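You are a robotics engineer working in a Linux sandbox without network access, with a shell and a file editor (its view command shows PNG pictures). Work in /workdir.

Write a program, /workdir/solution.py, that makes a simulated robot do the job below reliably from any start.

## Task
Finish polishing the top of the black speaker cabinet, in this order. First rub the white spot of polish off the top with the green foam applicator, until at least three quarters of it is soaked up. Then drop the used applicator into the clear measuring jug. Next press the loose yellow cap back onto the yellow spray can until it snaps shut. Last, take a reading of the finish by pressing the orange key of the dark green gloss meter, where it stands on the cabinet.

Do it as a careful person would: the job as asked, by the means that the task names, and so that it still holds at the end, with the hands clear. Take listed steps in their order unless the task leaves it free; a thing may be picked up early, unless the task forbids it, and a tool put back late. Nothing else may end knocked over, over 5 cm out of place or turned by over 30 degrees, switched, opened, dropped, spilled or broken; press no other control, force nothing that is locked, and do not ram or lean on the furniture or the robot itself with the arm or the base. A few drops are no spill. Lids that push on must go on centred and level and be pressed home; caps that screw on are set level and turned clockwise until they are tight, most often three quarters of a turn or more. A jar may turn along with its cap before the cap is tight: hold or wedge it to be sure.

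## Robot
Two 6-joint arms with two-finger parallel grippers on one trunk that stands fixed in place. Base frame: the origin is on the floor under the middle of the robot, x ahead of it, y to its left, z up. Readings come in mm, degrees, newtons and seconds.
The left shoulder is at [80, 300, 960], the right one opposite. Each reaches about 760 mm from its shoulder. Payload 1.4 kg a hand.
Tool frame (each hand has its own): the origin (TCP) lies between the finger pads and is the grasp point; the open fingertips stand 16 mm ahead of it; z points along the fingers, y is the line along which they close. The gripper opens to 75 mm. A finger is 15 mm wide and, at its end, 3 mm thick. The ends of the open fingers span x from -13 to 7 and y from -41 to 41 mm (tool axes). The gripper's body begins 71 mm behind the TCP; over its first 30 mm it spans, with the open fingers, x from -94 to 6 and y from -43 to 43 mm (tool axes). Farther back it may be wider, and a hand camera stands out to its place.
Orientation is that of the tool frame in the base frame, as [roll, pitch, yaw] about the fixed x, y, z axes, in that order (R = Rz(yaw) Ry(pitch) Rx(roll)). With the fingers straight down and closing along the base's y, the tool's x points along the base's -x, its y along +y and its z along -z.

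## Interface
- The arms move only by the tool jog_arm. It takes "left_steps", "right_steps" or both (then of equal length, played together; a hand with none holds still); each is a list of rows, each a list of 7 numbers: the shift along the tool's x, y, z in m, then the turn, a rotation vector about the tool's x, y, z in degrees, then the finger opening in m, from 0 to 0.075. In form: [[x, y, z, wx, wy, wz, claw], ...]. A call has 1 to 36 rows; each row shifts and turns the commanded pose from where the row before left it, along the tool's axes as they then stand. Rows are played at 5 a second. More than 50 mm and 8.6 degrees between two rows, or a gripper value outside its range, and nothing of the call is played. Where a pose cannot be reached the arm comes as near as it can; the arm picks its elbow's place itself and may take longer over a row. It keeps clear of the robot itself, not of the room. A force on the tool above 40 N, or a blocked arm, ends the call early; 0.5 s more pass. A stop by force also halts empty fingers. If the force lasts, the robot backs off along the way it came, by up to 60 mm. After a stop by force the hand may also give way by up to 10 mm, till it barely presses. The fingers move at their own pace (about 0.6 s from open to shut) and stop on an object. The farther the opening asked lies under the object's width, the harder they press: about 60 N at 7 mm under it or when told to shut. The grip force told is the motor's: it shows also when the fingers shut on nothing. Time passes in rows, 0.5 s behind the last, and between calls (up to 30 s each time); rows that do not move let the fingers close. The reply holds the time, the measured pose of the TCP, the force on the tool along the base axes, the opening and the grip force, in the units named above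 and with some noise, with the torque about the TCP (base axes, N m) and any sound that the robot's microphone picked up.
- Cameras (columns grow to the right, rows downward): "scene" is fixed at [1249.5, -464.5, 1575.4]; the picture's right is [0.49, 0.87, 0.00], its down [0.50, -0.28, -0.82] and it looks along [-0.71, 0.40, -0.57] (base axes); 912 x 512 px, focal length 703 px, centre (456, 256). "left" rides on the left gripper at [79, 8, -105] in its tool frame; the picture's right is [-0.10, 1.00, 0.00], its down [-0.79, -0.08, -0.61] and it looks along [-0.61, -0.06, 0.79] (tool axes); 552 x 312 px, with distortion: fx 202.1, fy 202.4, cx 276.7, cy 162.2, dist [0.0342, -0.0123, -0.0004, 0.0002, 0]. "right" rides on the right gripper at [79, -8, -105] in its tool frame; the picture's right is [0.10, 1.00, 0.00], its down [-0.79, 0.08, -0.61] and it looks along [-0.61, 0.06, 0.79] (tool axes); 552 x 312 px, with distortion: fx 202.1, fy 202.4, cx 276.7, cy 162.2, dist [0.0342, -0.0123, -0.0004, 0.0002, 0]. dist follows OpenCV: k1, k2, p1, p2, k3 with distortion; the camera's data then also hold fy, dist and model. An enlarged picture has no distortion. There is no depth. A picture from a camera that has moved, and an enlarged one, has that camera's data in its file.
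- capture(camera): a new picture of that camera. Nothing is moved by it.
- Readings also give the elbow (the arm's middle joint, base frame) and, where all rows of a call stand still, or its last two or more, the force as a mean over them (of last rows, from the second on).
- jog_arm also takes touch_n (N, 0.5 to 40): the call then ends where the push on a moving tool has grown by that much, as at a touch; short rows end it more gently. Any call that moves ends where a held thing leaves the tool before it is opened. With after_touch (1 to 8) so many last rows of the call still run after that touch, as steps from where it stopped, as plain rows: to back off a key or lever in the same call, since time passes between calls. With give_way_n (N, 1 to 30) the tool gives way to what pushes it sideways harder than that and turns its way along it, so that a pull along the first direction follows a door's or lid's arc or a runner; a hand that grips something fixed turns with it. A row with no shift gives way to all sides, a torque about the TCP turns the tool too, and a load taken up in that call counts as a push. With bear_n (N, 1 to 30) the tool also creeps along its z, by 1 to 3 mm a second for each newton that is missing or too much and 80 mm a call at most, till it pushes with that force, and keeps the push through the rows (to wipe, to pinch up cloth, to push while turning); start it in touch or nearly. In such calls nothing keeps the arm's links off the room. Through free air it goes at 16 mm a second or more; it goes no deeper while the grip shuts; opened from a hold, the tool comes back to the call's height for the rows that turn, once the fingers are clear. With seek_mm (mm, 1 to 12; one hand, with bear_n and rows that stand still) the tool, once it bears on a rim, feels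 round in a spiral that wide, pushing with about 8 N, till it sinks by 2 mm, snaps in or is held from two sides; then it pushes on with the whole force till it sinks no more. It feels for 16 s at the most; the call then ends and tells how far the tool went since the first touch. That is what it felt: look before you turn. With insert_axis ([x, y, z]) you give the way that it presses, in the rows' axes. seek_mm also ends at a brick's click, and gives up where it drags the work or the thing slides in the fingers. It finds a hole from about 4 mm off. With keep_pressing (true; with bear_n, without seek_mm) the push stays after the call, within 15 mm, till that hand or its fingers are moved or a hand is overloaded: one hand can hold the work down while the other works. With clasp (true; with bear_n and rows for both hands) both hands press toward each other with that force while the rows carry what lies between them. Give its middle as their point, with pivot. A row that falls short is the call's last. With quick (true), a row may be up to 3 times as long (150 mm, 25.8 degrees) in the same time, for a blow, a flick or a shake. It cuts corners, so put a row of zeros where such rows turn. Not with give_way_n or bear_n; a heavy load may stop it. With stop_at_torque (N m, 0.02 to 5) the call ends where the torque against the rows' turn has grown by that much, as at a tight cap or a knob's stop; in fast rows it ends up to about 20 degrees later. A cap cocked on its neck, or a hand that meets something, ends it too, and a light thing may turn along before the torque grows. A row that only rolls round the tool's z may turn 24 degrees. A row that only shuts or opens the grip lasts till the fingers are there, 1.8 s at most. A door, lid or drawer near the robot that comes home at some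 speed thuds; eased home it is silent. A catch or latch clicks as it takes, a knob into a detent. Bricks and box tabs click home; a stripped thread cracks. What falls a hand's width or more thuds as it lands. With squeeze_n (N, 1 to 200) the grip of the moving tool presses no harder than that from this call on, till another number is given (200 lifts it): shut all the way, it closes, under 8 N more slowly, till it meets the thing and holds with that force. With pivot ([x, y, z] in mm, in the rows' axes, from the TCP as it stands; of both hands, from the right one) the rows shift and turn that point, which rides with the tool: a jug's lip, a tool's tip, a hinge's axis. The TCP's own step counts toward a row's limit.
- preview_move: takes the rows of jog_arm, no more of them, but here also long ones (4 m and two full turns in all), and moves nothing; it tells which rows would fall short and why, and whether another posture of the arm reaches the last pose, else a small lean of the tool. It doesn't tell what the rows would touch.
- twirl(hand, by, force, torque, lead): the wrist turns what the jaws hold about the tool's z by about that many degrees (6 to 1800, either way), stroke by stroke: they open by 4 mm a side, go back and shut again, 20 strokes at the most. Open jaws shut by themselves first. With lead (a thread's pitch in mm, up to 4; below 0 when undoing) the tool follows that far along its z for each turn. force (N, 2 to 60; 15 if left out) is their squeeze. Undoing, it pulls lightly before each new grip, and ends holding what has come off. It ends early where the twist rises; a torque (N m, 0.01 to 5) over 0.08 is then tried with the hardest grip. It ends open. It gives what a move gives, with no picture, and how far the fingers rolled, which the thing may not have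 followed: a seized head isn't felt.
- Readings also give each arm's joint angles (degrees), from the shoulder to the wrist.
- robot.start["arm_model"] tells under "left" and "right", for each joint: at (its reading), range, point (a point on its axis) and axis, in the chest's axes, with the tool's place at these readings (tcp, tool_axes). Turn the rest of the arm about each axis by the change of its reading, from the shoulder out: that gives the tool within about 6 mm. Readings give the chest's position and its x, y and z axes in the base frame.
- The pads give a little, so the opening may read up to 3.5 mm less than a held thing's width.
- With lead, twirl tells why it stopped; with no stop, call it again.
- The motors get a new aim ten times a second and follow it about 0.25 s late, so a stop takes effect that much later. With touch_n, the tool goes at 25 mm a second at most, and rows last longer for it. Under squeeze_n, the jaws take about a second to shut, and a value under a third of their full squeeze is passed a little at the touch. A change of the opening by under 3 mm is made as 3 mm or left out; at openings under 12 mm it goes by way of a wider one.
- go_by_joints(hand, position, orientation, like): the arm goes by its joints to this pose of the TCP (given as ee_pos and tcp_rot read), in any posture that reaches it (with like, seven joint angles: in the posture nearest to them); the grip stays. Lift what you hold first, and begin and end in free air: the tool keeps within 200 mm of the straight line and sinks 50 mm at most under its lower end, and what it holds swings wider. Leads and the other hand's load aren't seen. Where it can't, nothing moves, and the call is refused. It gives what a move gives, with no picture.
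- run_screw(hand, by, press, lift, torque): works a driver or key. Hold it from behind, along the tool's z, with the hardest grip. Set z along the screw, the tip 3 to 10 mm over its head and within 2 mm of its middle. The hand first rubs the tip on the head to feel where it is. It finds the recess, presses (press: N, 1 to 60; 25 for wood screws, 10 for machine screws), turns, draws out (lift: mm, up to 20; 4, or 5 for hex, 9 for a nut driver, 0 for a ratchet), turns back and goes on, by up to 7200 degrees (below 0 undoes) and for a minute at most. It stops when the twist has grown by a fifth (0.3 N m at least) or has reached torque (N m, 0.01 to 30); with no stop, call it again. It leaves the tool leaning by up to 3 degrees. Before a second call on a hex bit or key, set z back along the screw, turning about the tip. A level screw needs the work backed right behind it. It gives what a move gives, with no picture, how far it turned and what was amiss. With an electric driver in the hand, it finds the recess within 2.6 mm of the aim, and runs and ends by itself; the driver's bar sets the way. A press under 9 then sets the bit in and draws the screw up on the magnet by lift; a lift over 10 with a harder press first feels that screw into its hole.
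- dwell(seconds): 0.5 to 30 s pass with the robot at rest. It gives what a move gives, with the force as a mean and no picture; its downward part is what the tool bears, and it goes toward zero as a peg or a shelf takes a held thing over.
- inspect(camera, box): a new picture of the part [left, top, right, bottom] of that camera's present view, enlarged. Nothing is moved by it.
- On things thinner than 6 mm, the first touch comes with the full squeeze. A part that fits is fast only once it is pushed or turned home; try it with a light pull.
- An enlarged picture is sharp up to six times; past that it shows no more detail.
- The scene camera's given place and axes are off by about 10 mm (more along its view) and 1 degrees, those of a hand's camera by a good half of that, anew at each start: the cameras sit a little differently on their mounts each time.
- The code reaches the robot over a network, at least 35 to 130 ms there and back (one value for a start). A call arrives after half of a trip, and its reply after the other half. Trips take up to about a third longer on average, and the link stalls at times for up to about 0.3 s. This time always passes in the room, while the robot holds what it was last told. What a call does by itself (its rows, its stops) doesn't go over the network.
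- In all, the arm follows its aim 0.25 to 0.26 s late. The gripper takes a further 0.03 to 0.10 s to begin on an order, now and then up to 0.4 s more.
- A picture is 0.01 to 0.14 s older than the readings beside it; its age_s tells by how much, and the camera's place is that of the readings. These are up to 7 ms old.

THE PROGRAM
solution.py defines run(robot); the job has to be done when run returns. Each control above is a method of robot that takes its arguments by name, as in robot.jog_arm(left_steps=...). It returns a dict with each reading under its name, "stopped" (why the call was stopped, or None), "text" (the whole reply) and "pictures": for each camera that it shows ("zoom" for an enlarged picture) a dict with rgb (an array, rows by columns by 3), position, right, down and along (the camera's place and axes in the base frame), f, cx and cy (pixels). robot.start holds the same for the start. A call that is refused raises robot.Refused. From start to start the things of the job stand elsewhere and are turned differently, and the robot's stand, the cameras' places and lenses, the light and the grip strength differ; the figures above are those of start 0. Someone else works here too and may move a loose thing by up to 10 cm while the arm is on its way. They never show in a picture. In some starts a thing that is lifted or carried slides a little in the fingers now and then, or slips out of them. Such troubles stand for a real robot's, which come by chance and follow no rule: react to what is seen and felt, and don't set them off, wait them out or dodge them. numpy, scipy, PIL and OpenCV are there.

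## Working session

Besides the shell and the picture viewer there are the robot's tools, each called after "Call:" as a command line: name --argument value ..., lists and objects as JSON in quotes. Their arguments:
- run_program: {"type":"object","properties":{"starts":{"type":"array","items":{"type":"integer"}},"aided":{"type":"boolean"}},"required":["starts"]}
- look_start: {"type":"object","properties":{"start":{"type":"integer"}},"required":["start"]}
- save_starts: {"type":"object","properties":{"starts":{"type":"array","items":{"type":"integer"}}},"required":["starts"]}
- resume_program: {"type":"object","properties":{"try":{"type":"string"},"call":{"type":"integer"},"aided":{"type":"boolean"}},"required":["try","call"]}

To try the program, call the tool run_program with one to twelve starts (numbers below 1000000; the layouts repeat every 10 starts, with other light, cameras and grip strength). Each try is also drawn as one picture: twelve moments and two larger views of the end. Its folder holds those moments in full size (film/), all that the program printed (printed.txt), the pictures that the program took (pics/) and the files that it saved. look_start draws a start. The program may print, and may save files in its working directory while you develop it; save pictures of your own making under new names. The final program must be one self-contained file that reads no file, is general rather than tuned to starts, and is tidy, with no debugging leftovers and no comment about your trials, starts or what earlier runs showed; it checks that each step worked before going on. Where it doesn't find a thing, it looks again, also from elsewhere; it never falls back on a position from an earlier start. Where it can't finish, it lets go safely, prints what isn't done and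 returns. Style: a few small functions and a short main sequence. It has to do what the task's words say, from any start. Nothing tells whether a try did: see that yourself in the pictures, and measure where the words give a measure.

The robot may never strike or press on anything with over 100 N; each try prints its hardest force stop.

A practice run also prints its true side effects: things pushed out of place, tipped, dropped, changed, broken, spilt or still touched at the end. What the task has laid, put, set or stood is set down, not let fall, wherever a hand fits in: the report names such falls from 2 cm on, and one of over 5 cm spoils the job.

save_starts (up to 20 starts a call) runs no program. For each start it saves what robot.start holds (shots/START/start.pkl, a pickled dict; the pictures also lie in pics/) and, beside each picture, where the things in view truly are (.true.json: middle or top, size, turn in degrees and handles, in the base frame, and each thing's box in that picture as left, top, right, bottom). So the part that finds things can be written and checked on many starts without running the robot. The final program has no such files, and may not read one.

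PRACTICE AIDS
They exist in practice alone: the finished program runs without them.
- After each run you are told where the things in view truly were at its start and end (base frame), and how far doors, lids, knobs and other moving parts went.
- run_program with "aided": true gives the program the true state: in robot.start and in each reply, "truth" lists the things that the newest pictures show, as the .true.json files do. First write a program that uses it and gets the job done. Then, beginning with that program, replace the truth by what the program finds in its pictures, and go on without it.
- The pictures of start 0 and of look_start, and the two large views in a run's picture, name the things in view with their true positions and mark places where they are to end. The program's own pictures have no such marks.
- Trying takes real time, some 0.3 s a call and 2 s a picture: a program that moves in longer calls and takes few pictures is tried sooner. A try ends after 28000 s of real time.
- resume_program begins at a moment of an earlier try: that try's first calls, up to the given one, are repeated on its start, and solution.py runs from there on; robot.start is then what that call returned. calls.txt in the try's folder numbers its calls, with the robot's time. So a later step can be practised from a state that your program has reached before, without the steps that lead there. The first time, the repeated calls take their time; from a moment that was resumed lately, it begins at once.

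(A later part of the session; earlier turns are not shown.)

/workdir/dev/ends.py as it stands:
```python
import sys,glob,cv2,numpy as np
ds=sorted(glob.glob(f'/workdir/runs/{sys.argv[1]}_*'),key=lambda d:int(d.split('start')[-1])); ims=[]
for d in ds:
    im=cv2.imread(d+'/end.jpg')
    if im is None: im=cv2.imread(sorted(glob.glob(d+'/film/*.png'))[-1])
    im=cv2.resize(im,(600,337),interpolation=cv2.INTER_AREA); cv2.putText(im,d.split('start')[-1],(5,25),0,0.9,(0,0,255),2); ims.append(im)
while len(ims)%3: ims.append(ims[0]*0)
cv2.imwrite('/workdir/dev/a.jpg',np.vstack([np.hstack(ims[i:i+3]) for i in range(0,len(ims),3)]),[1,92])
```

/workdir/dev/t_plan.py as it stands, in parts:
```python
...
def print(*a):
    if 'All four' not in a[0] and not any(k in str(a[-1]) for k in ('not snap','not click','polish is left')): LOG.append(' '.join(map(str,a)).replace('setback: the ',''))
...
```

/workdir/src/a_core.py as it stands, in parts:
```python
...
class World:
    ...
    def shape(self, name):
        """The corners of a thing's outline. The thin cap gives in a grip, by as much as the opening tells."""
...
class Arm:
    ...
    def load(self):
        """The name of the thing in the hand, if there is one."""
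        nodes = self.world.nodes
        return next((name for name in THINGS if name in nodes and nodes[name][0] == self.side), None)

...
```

Call:
run_program --starts '[730150,741261,752372,763483,774594,785605,796716,807827,818938,829049,840151,851267]'

```text
start 730150: the program ran to its end; ended at 185 s after 165 calls; force stops 0; side effects: none; picture: runs/034_start730150/film.png
truly, at the start (base frame, mm): green foam applicator middle [546.0, 131.0, 767.0]; measuring jug middle [540.0, 265.0, 823.0], turned 90.0 degrees; furniture polish can middle [498.0, -219.0, 847.0], turned -78.0 degrees; orange meter key middle [573.0, -130.0, 816.0], slid to -0.0 (shut 0.0, open 3.0); masking disc middle [543.0, 378.0, 747.0], turned 127.0 degrees; lid middle [600.0, -240.0, 776.0], turned 90.0 degrees; masking disc middle [542.0, 171.0, 747.0], turned 90.0 degrees; gloss meter middle [540.0, -130.0, 781.0], turned 90.0 degrees; masked speaker cabinet middle [542.0, 255.0, 584.0], turned 90.0 degrees; masking disc middle [543.0, 584.0, 747.0], turned 164.0 degrees
truly, at the end (base frame, mm): green foam applicator middle [550.0, 256.0, 802.0]; measuring jug middle [540.0, 265.0, 823.0], turned 90.0 degrees; furniture polish can middle [498.0, -219.0, 847.0], turned -78.0 degrees; orange meter key middle [573.0, -130.0, 816.0], slid to -0.0 (shut 0.0, open 3.0); lid middle [498.0, -219.0, 940.0], turned 71.0 degrees; gloss meter middle [540.0, -130.0, 781.0], turned 90.0 degrees; masking disc middle [543.0, 171.0, 747.0], turned 90.0 degrees; masking disc middle [543.0, 378.0, 747.0], turned 127.0 degrees; masking disc middle [543.0, 584.0, 747.0], turned 164.0 degrees
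truly, parts that move: orange meter key slides from 0 (shut) to 3 (open) mm: -0 at the start, -0 to 3 on the way, -0 at the end
All four steps are done.

start 741261: the program ran to its end; ended at 184 s after 158 calls; force stops 0; side effects: none; picture: runs/034_start741261/film.png
truly, at the start (base frame, mm): green foam applicator middle [540.0, 220.0, 767.0]; measuring jug middle [540.0, 365.0, 823.0], turned 90.0 degrees; furniture polish can middle [466.0, -117.0, 847.0], turned -106.0 degrees; orange meter key middle [573.0, -30.0, 816.0], slid to -0.0 (shut 0.0, open 3.0); masking disc middle [542.0, 271.0, 747.0], turned 90.0 degrees; masking disc middle [543.0, 478.0, 747.0], turned 127.0 degrees; lid middle [600.0, -140.0, 776.0], turned 90.0 degrees; gloss meter middle [540.0, -30.0, 781.0], turned 90.0 degrees; masked speaker cabinet middle [542.0, 355.0, 584.0], turned 90.0 degrees; masking disc middle [543.0, 684.0, 747.0], turned 164.0 degrees
truly, at the end (base frame, mm): green foam applicator middle [541.0, 341.0, 802.0]; measuring jug middle [540.0, 365.0, 823.0], turned 90.0 degrees; furniture polish can middle [466.0, -118.0, 847.0], turned -106.0 degrees; orange meter key middle [573.0, -30.0, 816.0], slid to -0.0 (shut 0.0, open 3.0); lid middle [466.0, -118.0, 940.0], turned 91.0 degrees; gloss meter middle [540.0, -30.0, 781.0], turned 90.0 degrees; masking disc middle [542.0, 271.0, 747.0], turned 90.0 degrees; masking disc middle [543.0, 478.0, 747.0], turned 127.0 degrees
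truly, parts that move: orange meter key slides from 0 (shut) to 3 (open) mm: -0 at the start, -0 to 3 on the way, -0 at the end
All four steps are done.

start 752372: the program ran to its end; ended at 187 s after 157 calls; force stops 0; side effects: none; picture: runs/034_start752372/film.png
truly, at the start (base frame, mm): green foam applicator middle [533.0, 127.0, 767.0]; measuring jug middle [540.0, 265.0, 823.0], turned 90.0 degrees; furniture polish can middle [476.0, -214.0, 847.0], turned -1.0 degrees; orange meter key middle [573.0, -130.0, 816.0], slid to -0.0 (shut 0.0, open 3.0); masking disc middle [543.0, 378.0, 747.0], turned 127.0 degrees; lid middle [600.0, -240.0, 776.0], turned 90.0 degrees; masking disc middle [542.0, 171.0, 747.0], turned 90.0 degrees; gloss meter middle [540.0, -130.0, 781.0], turned 90.0 degrees; masked speaker cabinet middle [542.0, 255.0, 584.0], turned 90.0 degrees; masking disc middle [543.0, 584.0, 747.0], turned 164.0 degrees
truly, at the end (base frame, mm): green foam applicator middle [544.0, 262.0, 802.0]; measuring jug middle [540.0, 265.0, 823.0], turned 90.0 degrees; furniture polish can middle [476.0, -215.0, 847.0], turned 0.0 degrees; orange meter key middle [573.0, -130.0, 816.0], slid to -0.0 (shut 0.0, open 3.0); lid middle [476.0, -215.0, 940.0], turned 86.0 degrees; gloss meter middle [540.0, -130.0, 781.0], turned 90.0 degrees; masking disc middle [543.0, 171.0, 747.0], turned 90.0 degrees; masking disc middle [543.0, 378.0, 747.0], turned 127.0 degrees; masking disc middle [543.0, 584.0, 747.0], turned 164.0 degrees
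truly, parts that move: orange meter key slides from 0 (shut) to 3 (open) mm: -0 at the start, -0 to 3 on the way, -0 at the end
All four steps are done.

start 763483: the program ran to its end; ended at 200 s after 176 calls; force stops 0; side effects: none; picture: runs/034_start763483/film.png
truly, at the start (base frame, mm): green foam applicator middle [590.0, 120.0, 767.0]; measuring jug middle [590.0, 265.0, 823.0], turned 90.0 degrees; furniture polish can middle [511.0, -203.0, 847.0], turned -103.0 degrees; orange meter key middle [623.0, -130.0, 816.0], slid to -0.0 (shut 0.0, open 3.0); masking disc middle [593.0, 378.0, 747.0], turned 127.0 degrees; masking disc middle [592.0, 171.0, 747.0], turned 90.0 degrees; gloss meter middle [590.0, -130.0, 781.0], turned 90.0 degrees; lid middle [650.0, -240.0, 776.0], turned 90.0 degrees; masked speaker cabinet middle [592.0, 255.0, 584.0], turned 90.0 degrees; masking disc middle [593.0, 584.0, 747.0], turned 164.0 degrees
truly, at the end (base frame, mm): green foam applicator middle [591.0, 248.0, 802.0]; measuring jug middle [590.0, 265.0, 823.0], turned 90.0 degrees; furniture polish can middle [511.0, -203.0, 847.0], turned -103.0 degrees; orange meter key middle [623.0, -130.0, 816.0], slid to -0.0 (shut 0.0, open 3.0); lid middle [511.0, -203.0, 940.0], turned 87.0 degrees; gloss meter middle [590.0, -130.0, 781.0], turned 90.0 degrees; masking disc middle [593.0, 171.0, 747.0], turned 90.0 degrees; masking disc middle [593.0, 378.0, 747.0], turned 127.0 degrees; masking disc middle [593.0, 584.0, 747.0], turned 164.0 degrees
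truly, parts that move: orange meter key slides from 0 (shut) to 3 (open) mm: -0 at the start, -0 to 3 on the way, -0 at the end
All four steps are done.

start 774594: the program ran to its end; ended at 183 s after 162 calls; force stops 0; side effects: none; picture: runs/034_start774594/film.png
truly, at the start (base frame, mm): green foam applicator middle [540.0, 170.0, 767.0]; measuring jug middle [540.0, 315.0, 823.0], turned 90.0 degrees; furniture polish can middle [501.0, -167.0, 847.0], turned 98.0 degrees; orange meter key middle [573.0, -80.0, 816.0], slid to -0.0 (shut 0.0, open 3.0); masking disc middle [542.0, 221.0, 747.0], turned 90.0 degrees; masking disc middle [543.0, 428.0, 747.0], turned 127.0 degrees; lid middle [600.0, -190.0, 776.0], turned 90.0 degrees; gloss meter middle [540.0, -80.0, 781.0], turned 90.0 degrees; masked speaker cabinet middle [542.0, 305.0, 584.0], turned 90.0 degrees; masking disc middle [543.0, 634.0, 747.0], turned 164.0 degrees
truly, at the end (base frame, mm): green foam applicator middle [540.0, 292.0, 802.0]; measuring jug middle [540.0, 315.0, 823.0], turned 90.0 degrees; furniture polish can middle [502.0, -168.0, 847.0], turned 98.0 degrees; orange meter key middle [573.0, -80.0, 816.0], slid to -0.0 (shut 0.0, open 3.0); lid middle [502.0, -168.0, 940.0], turned 80.0 degrees; gloss meter middle [540.0, -80.0, 781.0], turned 90.0 degrees; masking disc middle [543.0, 221.0, 747.0], turned 90.0 degrees; masking disc middle [543.0, 428.0, 747.0], turned 127.0 degrees
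truly, parts that move: orange meter key slides from 0 (shut) to 3 (open) mm: -0 at the start, -0 to 3 on the way, -0 at the end
All four steps are done.

start 785605: the program ran to its end; ended at 186 s after 151 calls; force stops 0; side effects: none; picture: runs/034_start785605/film.png
truly, at the start (base frame, mm): green foam applicator middle [540.0, 170.0, 767.0]; measuring jug middle [540.0, 315.0, 823.0], turned 90.0 degrees; furniture polish can middle [504.0, -184.0, 847.0], turned -32.0 degrees; orange meter key middle [573.0, -80.0, 816.0], slid to -0.0 (shut 0.0, open 3.0); masking disc middle [542.0, 221.0, 747.0], turned 90.0 degrees; masking disc middle [543.0, 428.0, 747.0], turned 127.0 degrees; lid middle [600.0, -190.0, 776.0], turned 90.0 degrees; gloss meter middle [540.0, -80.0, 781.0], turned 90.0 degrees; masked speaker cabinet middle [542.0, 305.0, 584.0], turned 90.0 degrees; masking disc middle [543.0, 634.0, 747.0], turned 164.0 degrees
truly, at the end (base frame, mm): green foam applicator middle [543.0, 298.0, 802.0]; measuring jug middle [540.0, 315.0, 823.0], turned 90.0 degrees; furniture polish can middle [504.0, -184.0, 847.0], turned -32.0 degrees; orange meter key middle [573.0, -80.0, 816.0], slid to -0.0 (shut 0.0, open 3.0); lid middle [504.0, -184.0, 940.0], turned 69.0 degrees; gloss meter middle [540.0, -80.0, 781.0], turned 90.0 degrees; masking disc middle [543.0, 221.0, 747.0], turned 90.0 degrees; masking disc middle [543.0, 428.0, 747.0], turned 127.0 degrees
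truly, parts that move: orange meter key slides from 0 (shut) to 3 (open) mm: -0 at the start, -0 to 3 on the way, -0 at the end
All four steps are done.

start 796716: the program ran to its end; ended at 176 s after 155 calls; force stops 0; side effects: none; picture: runs/034_start796716/film.png
truly, at the start (base frame, mm): green foam applicator middle [490.0, 120.0, 767.0]; measuring jug middle [490.0, 265.0, 823.0], turned 90.0 degrees; furniture polish can middle [409.0, -261.0, 847.0], turned -86.0 degrees; orange meter key middle [523.0, -130.0, 816.0], slid to -0.0 (shut 0.0, open 3.0); lid middle [550.0, -240.0, 776.0], turned 90.0 degrees; gloss meter middle [490.0, -130.0, 781.0], turned 90.0 degrees; masking disc middle [493.0, 378.0, 747.0], turned 127.0 degrees; masking disc middle [492.0, 171.0, 747.0], turned 90.0 degrees; masked speaker cabinet middle [492.0, 255.0, 584.0], turned 90.0 degrees; masking disc middle [493.0, 584.0, 747.0], turned 164.0 degrees
truly, at the end (base frame, mm): green foam applicator middle [489.0, 246.0, 802.0]; measuring jug middle [490.0, 265.0, 823.0], turned 90.0 degrees; furniture polish can middle [409.0, -261.0, 847.0], turned -86.0 degrees; orange meter key middle [523.0, -130.0, 816.0], slid to -0.0 (shut 0.0, open 3.0); lid middle [409.0, -261.0, 940.0], turned 111.0 degrees; gloss meter middle [490.0, -130.0, 781.0], turned 90.0 degrees; masking disc middle [493.0, 171.0, 747.0], turned 90.0 degrees; masking disc middle [493.0, 378.0, 747.0], turned 127.0 degrees; masking disc middle [493.0, 584.0, 747.0], turned 164.0 degrees
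truly, parts that move: orange meter key slides from 0 (shut) to 3 (open) mm: -0 at the start, -0 to 3 on the way, -0 at the end
All four steps are done.

start 807827: the program ran to its end; ended at 190 s after 156 calls; force stops 0; side effects: none; picture: runs/034_start807827/film.png
truly, at the start (base frame, mm): green foam applicator middle [540.0, 220.0, 767.0]; measuring jug middle [540.0, 365.0, 823.0], turned 90.0 degrees; furniture polish can middle [480.0, -104.0, 847.0], turned -8.0 degrees; orange meter key middle [573.0, -30.0, 816.0], slid to -0.0 (shut 0.0, open 3.0); masking disc middle [542.0, 271.0, 747.0], turned 90.0 degrees; masking disc middle [543.0, 478.0, 747.0], turned 127.0 degrees; lid middle [600.0, -140.0, 776.0], turned 90.0 degrees; gloss meter middle [540.0, -30.0, 781.0], turned 90.0 degrees; masked speaker cabinet middle [542.0, 355.0, 584.0], turned 90.0 degrees; masking disc middle [543.0, 684.0, 747.0], turned 164.0 degrees
truly, at the end (base frame, mm): green foam applicator middle [542.0, 345.0, 802.0]; measuring jug middle [540.0, 365.0, 823.0], turned 90.0 degrees; furniture polish can middle [480.0, -104.0, 847.0], turned -8.0 degrees; orange meter key middle [573.0, -30.0, 816.0], slid to -0.0 (shut 0.0, open 3.0); lid middle [480.0, -104.0, 940.0], turned 101.0 degrees; gloss meter middle [540.0, -30.0, 781.0], turned 90.0 degrees; masking disc middle [542.0, 271.0, 747.0], turned 90.0 degrees; masking disc middle [543.0, 478.0, 747.0], turned 127.0 degrees
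truly, parts that move: orange meter key slides from 0 (shut) to 3 (open) mm: -0 at the start, -0 to 3 on the way, -0 at the end
All four steps are done.

start 818938: the program ran to its end; ended at 191 s after 151 calls; force stops 0; side effects: none; picture: runs/034_start818938/film.png
truly, at the start (base frame, mm): green foam applicator middle [590.0, 170.0, 767.0]; measuring jug middle [590.0, 315.0, 823.0], turned 90.0 degrees; furniture polish can middle [537.0, -201.0, 847.0], turned 145.0 degrees; orange meter key middle [623.0, -80.0, 816.0], slid to -0.0 (shut 0.0, open 3.0); masking disc middle [592.0, 221.0, 747.0], turned 90.0 degrees; masking disc middle [593.0, 428.0, 747.0], turned 127.0 degrees; lid middle [650.0, -190.0, 776.0], turned 90.0 degrees; gloss meter middle [590.0, -80.0, 781.0], turned 90.0 degrees; masked speaker cabinet middle [592.0, 305.0, 584.0], turned 90.0 degrees; masking disc middle [593.0, 634.0, 747.0], turned 164.0 degrees
truly, at the end (base frame, mm): green foam applicator middle [589.0, 293.0, 802.0]; measuring jug middle [590.0, 315.0, 823.0], turned 90.0 degrees; furniture polish can middle [537.0, -202.0, 847.0], turned 144.0 degrees; orange meter key middle [623.0, -80.0, 816.0], slid to -0.0 (shut 0.0, open 3.0); lid middle [537.0, -202.0, 940.0], turned 64.0 degrees; gloss meter middle [590.0, -80.0, 781.0], turned 90.0 degrees; masking disc middle [592.0, 221.0, 747.0], turned 90.0 degrees; masking disc middle [593.0, 428.0, 747.0], turned 127.0 degrees
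truly, parts that move: orange meter key slides from 0 (shut) to 3 (open) mm: -0 at the start, -0 to 3 on the way, -0 at the end
All four steps are done.

start 829049: the program ran to its end; ended at 188 s after 150 calls; force stops 0; side effects: none; picture: runs/034_start829049/film.png
truly, at the start (base frame, mm): green foam applicator middle [540.0, 170.0, 767.0]; measuring jug middle [540.0, 315.0, 823.0], turned 90.0 degrees; furniture polish can middle [462.0, -159.0, 847.0], turned 20.0 degrees; orange meter key middle [573.0, -80.0, 816.0], slid to -0.0 (shut 0.0, open 3.0); masking disc middle [542.0, 221.0, 747.0], turned 90.0 degrees; masking disc middle [543.0, 428.0, 747.0], turned 127.0 degrees; lid middle [600.0, -190.0, 776.0], turned 90.0 degrees; gloss meter middle [540.0, -80.0, 781.0], turned 90.0 degrees; masked speaker cabinet middle [542.0, 305.0, 584.0], turned 90.0 degrees; masking disc middle [543.0, 634.0, 747.0], turned 164.0 degrees
truly, at the end (base frame, mm): green foam applicator middle [543.0, 307.0, 802.0]; measuring jug middle [540.0, 315.0, 823.0], turned 90.0 degrees; furniture polish can middle [463.0, -160.0, 847.0], turned 20.0 degrees; orange meter key middle [573.0, -80.0, 816.0], slid to -0.0 (shut 0.0, open 3.0); lid middle [463.0, -160.0, 940.0], turned 93.0 degrees; gloss meter middle [540.0, -80.0, 781.0], turned 90.0 degrees; masking disc middle [542.0, 221.0, 747.0], turned 90.0 degrees; masking disc middle [543.0, 428.0, 747.0], turned 127.0 degrees
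truly, parts that move: orange meter key slides from 0 (shut) to 3 (open) mm: -0 at the start, -0 to 3 on the way, -0 at the end
All four steps are done.

start 840151: the program ran to its end; ended at 182 s after 152 calls; force stops 0; side effects: none; picture: runs/034_start840151/film.png
truly, at the start (base frame, mm): green foam applicator middle [540.0, 220.0, 767.0]; measuring jug middle [540.0, 365.0, 823.0], turned 90.0 degrees; furniture polish can middle [466.0, -117.0, 847.0], turned -106.0 degrees; orange meter key middle [573.0, -30.0, 816.0], slid to -0.0 (shut 0.0, open 3.0); masking disc middle [542.0, 271.0, 747.0], turned 90.0 degrees; masking disc middle [543.0, 478.0, 747.0], turned 127.0 degrees; lid middle [600.0, -140.0, 776.0], turned 90.0 degrees; gloss meter middle [540.0, -30.0, 781.0], turned 90.0 degrees; masked speaker cabinet middle [542.0, 355.0, 584.0], turned 90.0 degrees; masking disc middle [543.0, 684.0, 747.0], turned 164.0 degrees
truly, at the end (base frame, mm): green foam applicator middle [541.0, 344.0, 802.0]; measuring jug middle [540.0, 365.0, 823.0], turned 90.0 degrees; furniture polish can middle [467.0, -118.0, 847.0], turned -106.0 degrees; orange meter key middle [573.0, -30.0, 816.0], slid to -0.0 (shut 0.0, open 3.0); lid middle [467.0, -118.0, 940.0], turned 92.0 degrees; gloss meter middle [540.0, -30.0, 781.0], turned 90.0 degrees; masking disc middle [543.0, 271.0, 747.0], turned 90.0 degrees; masking disc middle [543.0, 478.0, 747.0], turned 127.0 degrees
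truly, parts that move: orange meter key slides from 0 (shut) to 3 (open) mm: -0 at the start, -0 to 3 on the way, -0 at the end
All four steps are done.

start 851267: the program ran to its end; ended at 189 s after 156 calls; force stops 0; side effects: none; picture: runs/034_start851267/film.png
truly, at the start (base frame, mm): green foam applicator middle [540.0, 220.0, 767.0]; measuring jug middle [540.0, 365.0, 823.0], turned 90.0 degrees; furniture polish can middle [480.0, -104.0, 847.0], turned -8.0 degrees; orange meter key middle [573.0, -30.0, 816.0], slid to -0.0 (shut 0.0, open 3.0); masking disc middle [542.0, 271.0, 747.0], turned 90.0 degrees; masking disc middle [543.0, 478.0, 747.0], turned 127.0 degrees; lid middle [600.0, -140.0, 776.0], turned 90.0 degrees; gloss meter middle [540.0, -30.0, 781.0], turned 90.0 degrees; masked speaker cabinet middle [542.0, 355.0, 584.0], turned 90.0 degrees; masking disc middle [543.0, 684.0, 747.0], turned 164.0 degrees
truly, at the end (base frame, mm): green foam applicator middle [539.0, 342.0, 802.0]; measuring jug middle [540.0, 365.0, 823.0], turned 90.0 degrees; furniture polish can middle [480.0, -105.0, 847.0], turned -8.0 degrees; orange meter key middle [573.0, -30.0, 816.0], slid to -0.0 (shut 0.0, open 3.0); lid middle [480.0, -105.0, 940.0], turned 99.0 degrees; gloss meter middle [540.0, -30.0, 781.0], turned 90.0 degrees; masking disc middle [543.0, 271.0, 747.0], turned 90.0 degrees; masking disc middle [543.0, 478.0, 747.0], turned 127.0 degrees
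truly, parts that move: orange meter key slides from 0 (shut) to 3 (open) mm: -0 at the start, -0 to 3 on the way, -0 at the end
All four steps are done.
```

```bash
cd /workdir; python3 dev/ends.py 034 2>/dev/null; cmp solution.py final_034.py && echo same; grep -n "open(\|pickle\|truth\|imwrite" solution.py
```

```text
same
```

View /workdir/dev/a.jpg

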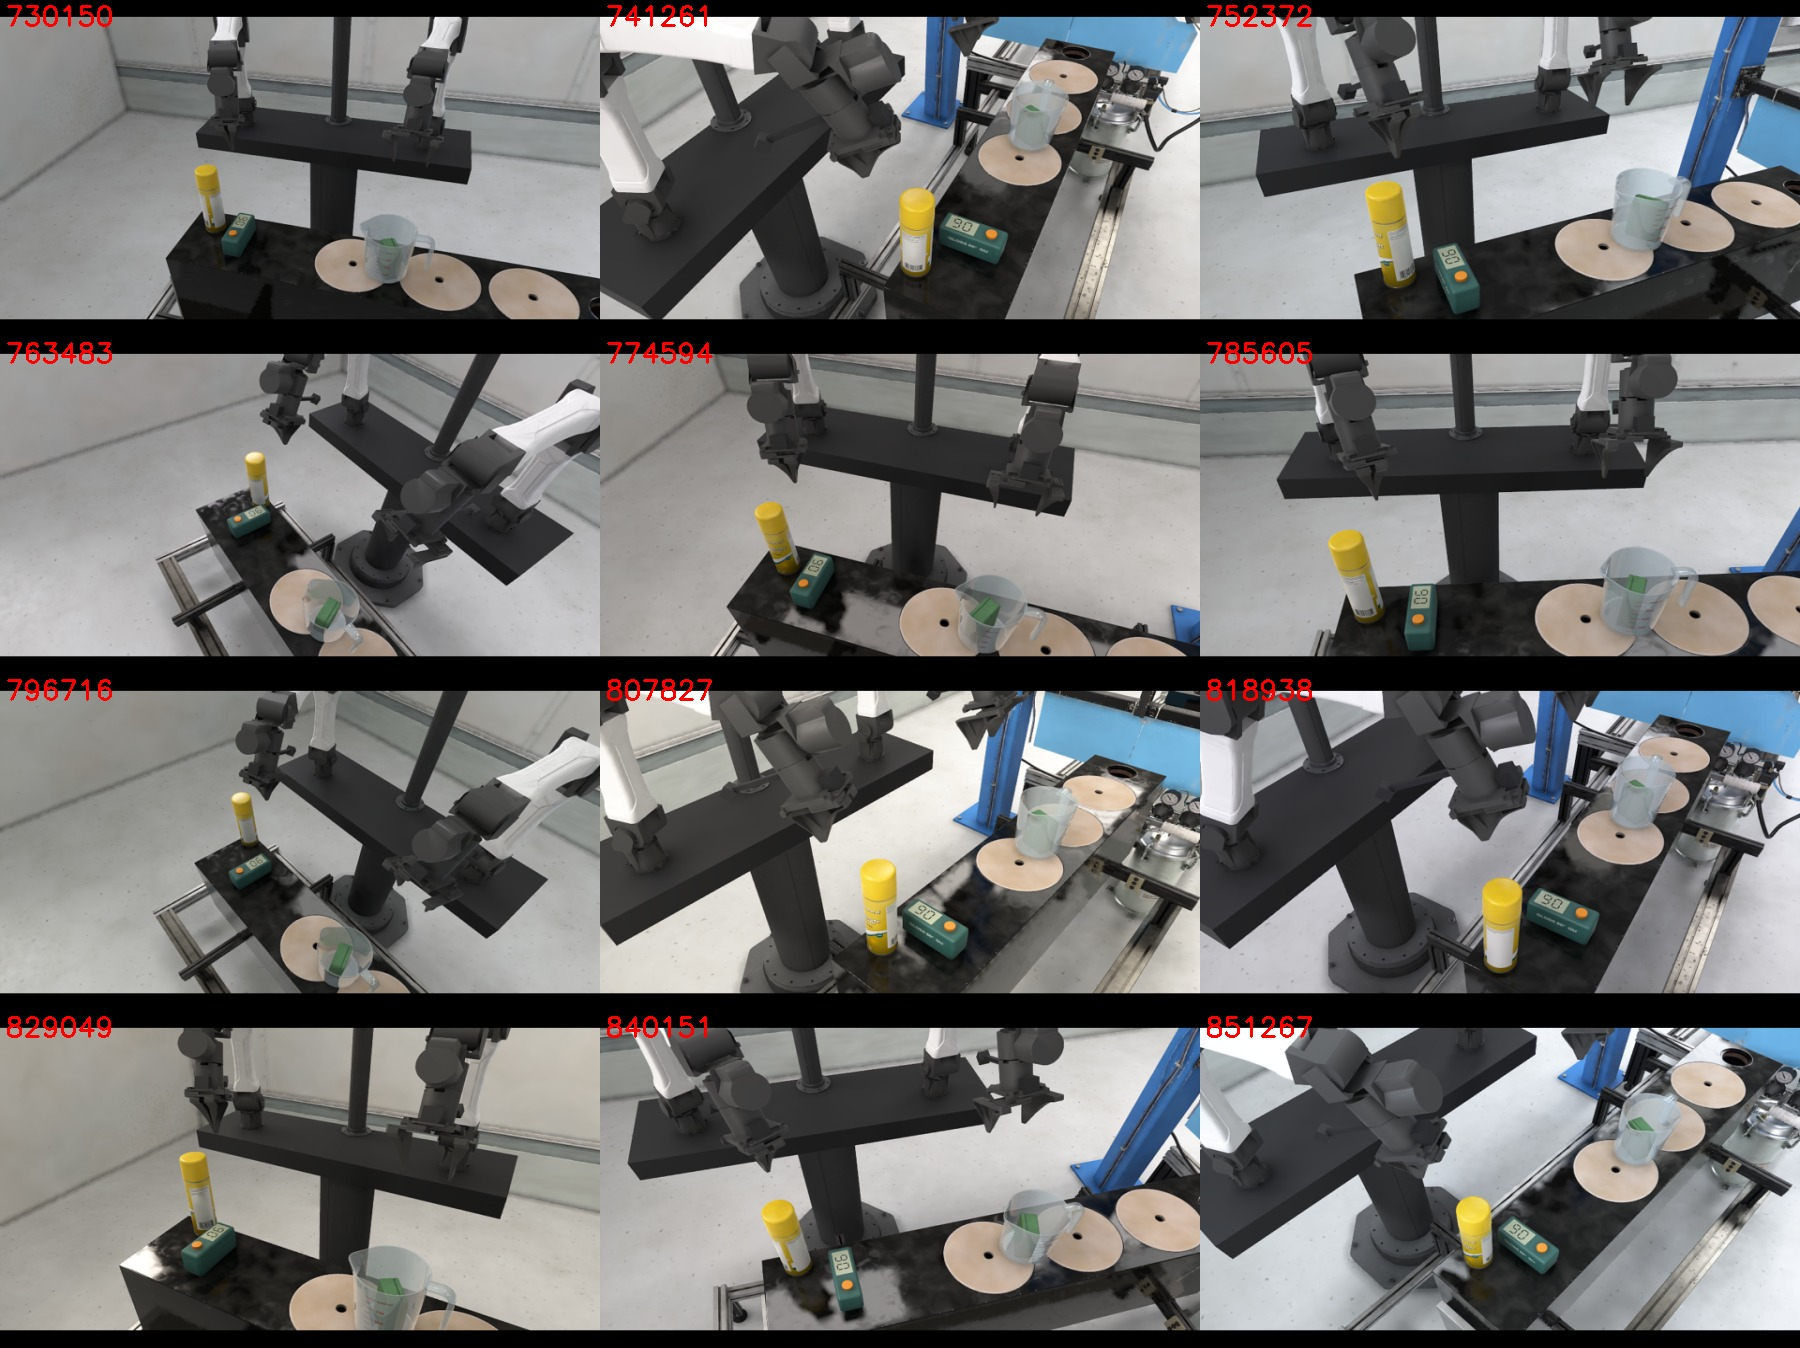

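```bash
cd /workdir; python3 - <<'E'
import glob,json,cv2,numpy as np
from scipy import ndimage
cx={0:540,1:540,2:540,3:590,4:540,5:540,6:490,7:540,8:590,9:540}; my={0:-130,1:-30,2:-130,3:-130,4:-80,5:-80,6:-130,7:-30,8:-80,9:-80}
tiles=[]
for d in sorted(glob.glob('runs/034_*')):
    k=int(d[-1]); X,Y=np.meshgrid(cx[k]+np.arange(-70,70),my[k]+107+np.arange(-70,70),indexing='ij'); P=np.dstack([X,Y,X*0+750.])
    maps=[]; fs=sorted(glob.glob(d+'/pics/*_zoom.png')); p0=json.load(open(fs[0][:-3]+'json'))['position']
    for f in fs:
        j=json.load(open(f[:-3]+'json'))
        if j['position']!=p0: continue
        l=(P-p0)@np.array([j['right'],j['down'],j['along']]).T; u=(l[...,:2]/l[...,2:]*j['f']+[j['cx'],j['cy']]).astype(np.float32); im=cv2.imread(f)
        if (u>0).all() and (u<im.shape[1::-1]).all(): maps.append(cv2.remap(im,u,None,1))
    a=maps[1]; g=a.min(2).astype(float); lab,n=ndimage.label(g>0.85*np.percentile(g[35:105,35:105],95))
    best=max(range(1,n+1),key=lambda i:(lab[35:105,35:105]==i).sum()); spot=ndimage.binary_erosion(lab==best); ring=ndimage.binary_dilation(spot,iterations=10)&~ndimage.binary_dilation(spot,iterations=5)
    con=lambda m:m.min(2)[spot].mean()-np.median(m.min(2)[ring])
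    late=maps[-7:]; b=min(late,key=lambda m:m.min(2)[ring].std()+0.2*m.min(2)[ring].mean())
    print(d[-6:],'spot %d mm2, contrast before %.0f, after %.0f'%(spot.sum(),con(a),con(b))); tiles.append(np.vstack([a,b]))
cv2.imwrite('dev/a.jpg',np.hstack(tiles))
E
```

```text
730150 spot 1012 mm2, contrast before 159, after 5
741261 spot 1035 mm2, contrast before 155, after 4
752372 spot 1050 mm2, contrast before 162, after 5
763483 spot 1060 mm2, contrast before 158, after 5
774594 spot 952 mm2, contrast before 87, after -0
785605 spot 1049 mm2, contrast before 179, after 5
796716 spot 1040 mm2, contrast before 158, after 2
807827 spot 1027 mm2, contrast before 165, after 4
818938 spot 1034 mm2, contrast before 151, after 6
829049 spot 1045 mm2, contrast before 185, after 5
840151 spot 1074 mm2, contrast before 159, after 26
851267 spot 1046 mm2, contrast before 165, after 2
```

View /workdir/dev/a.jpg

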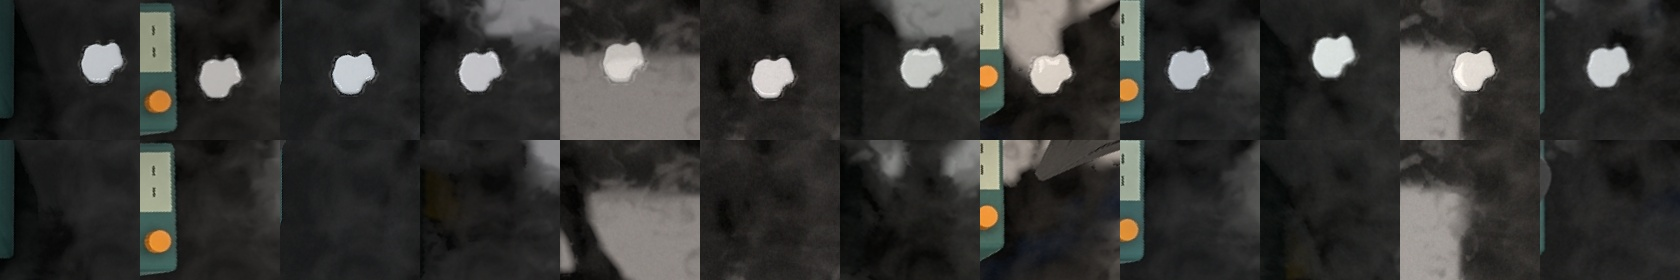

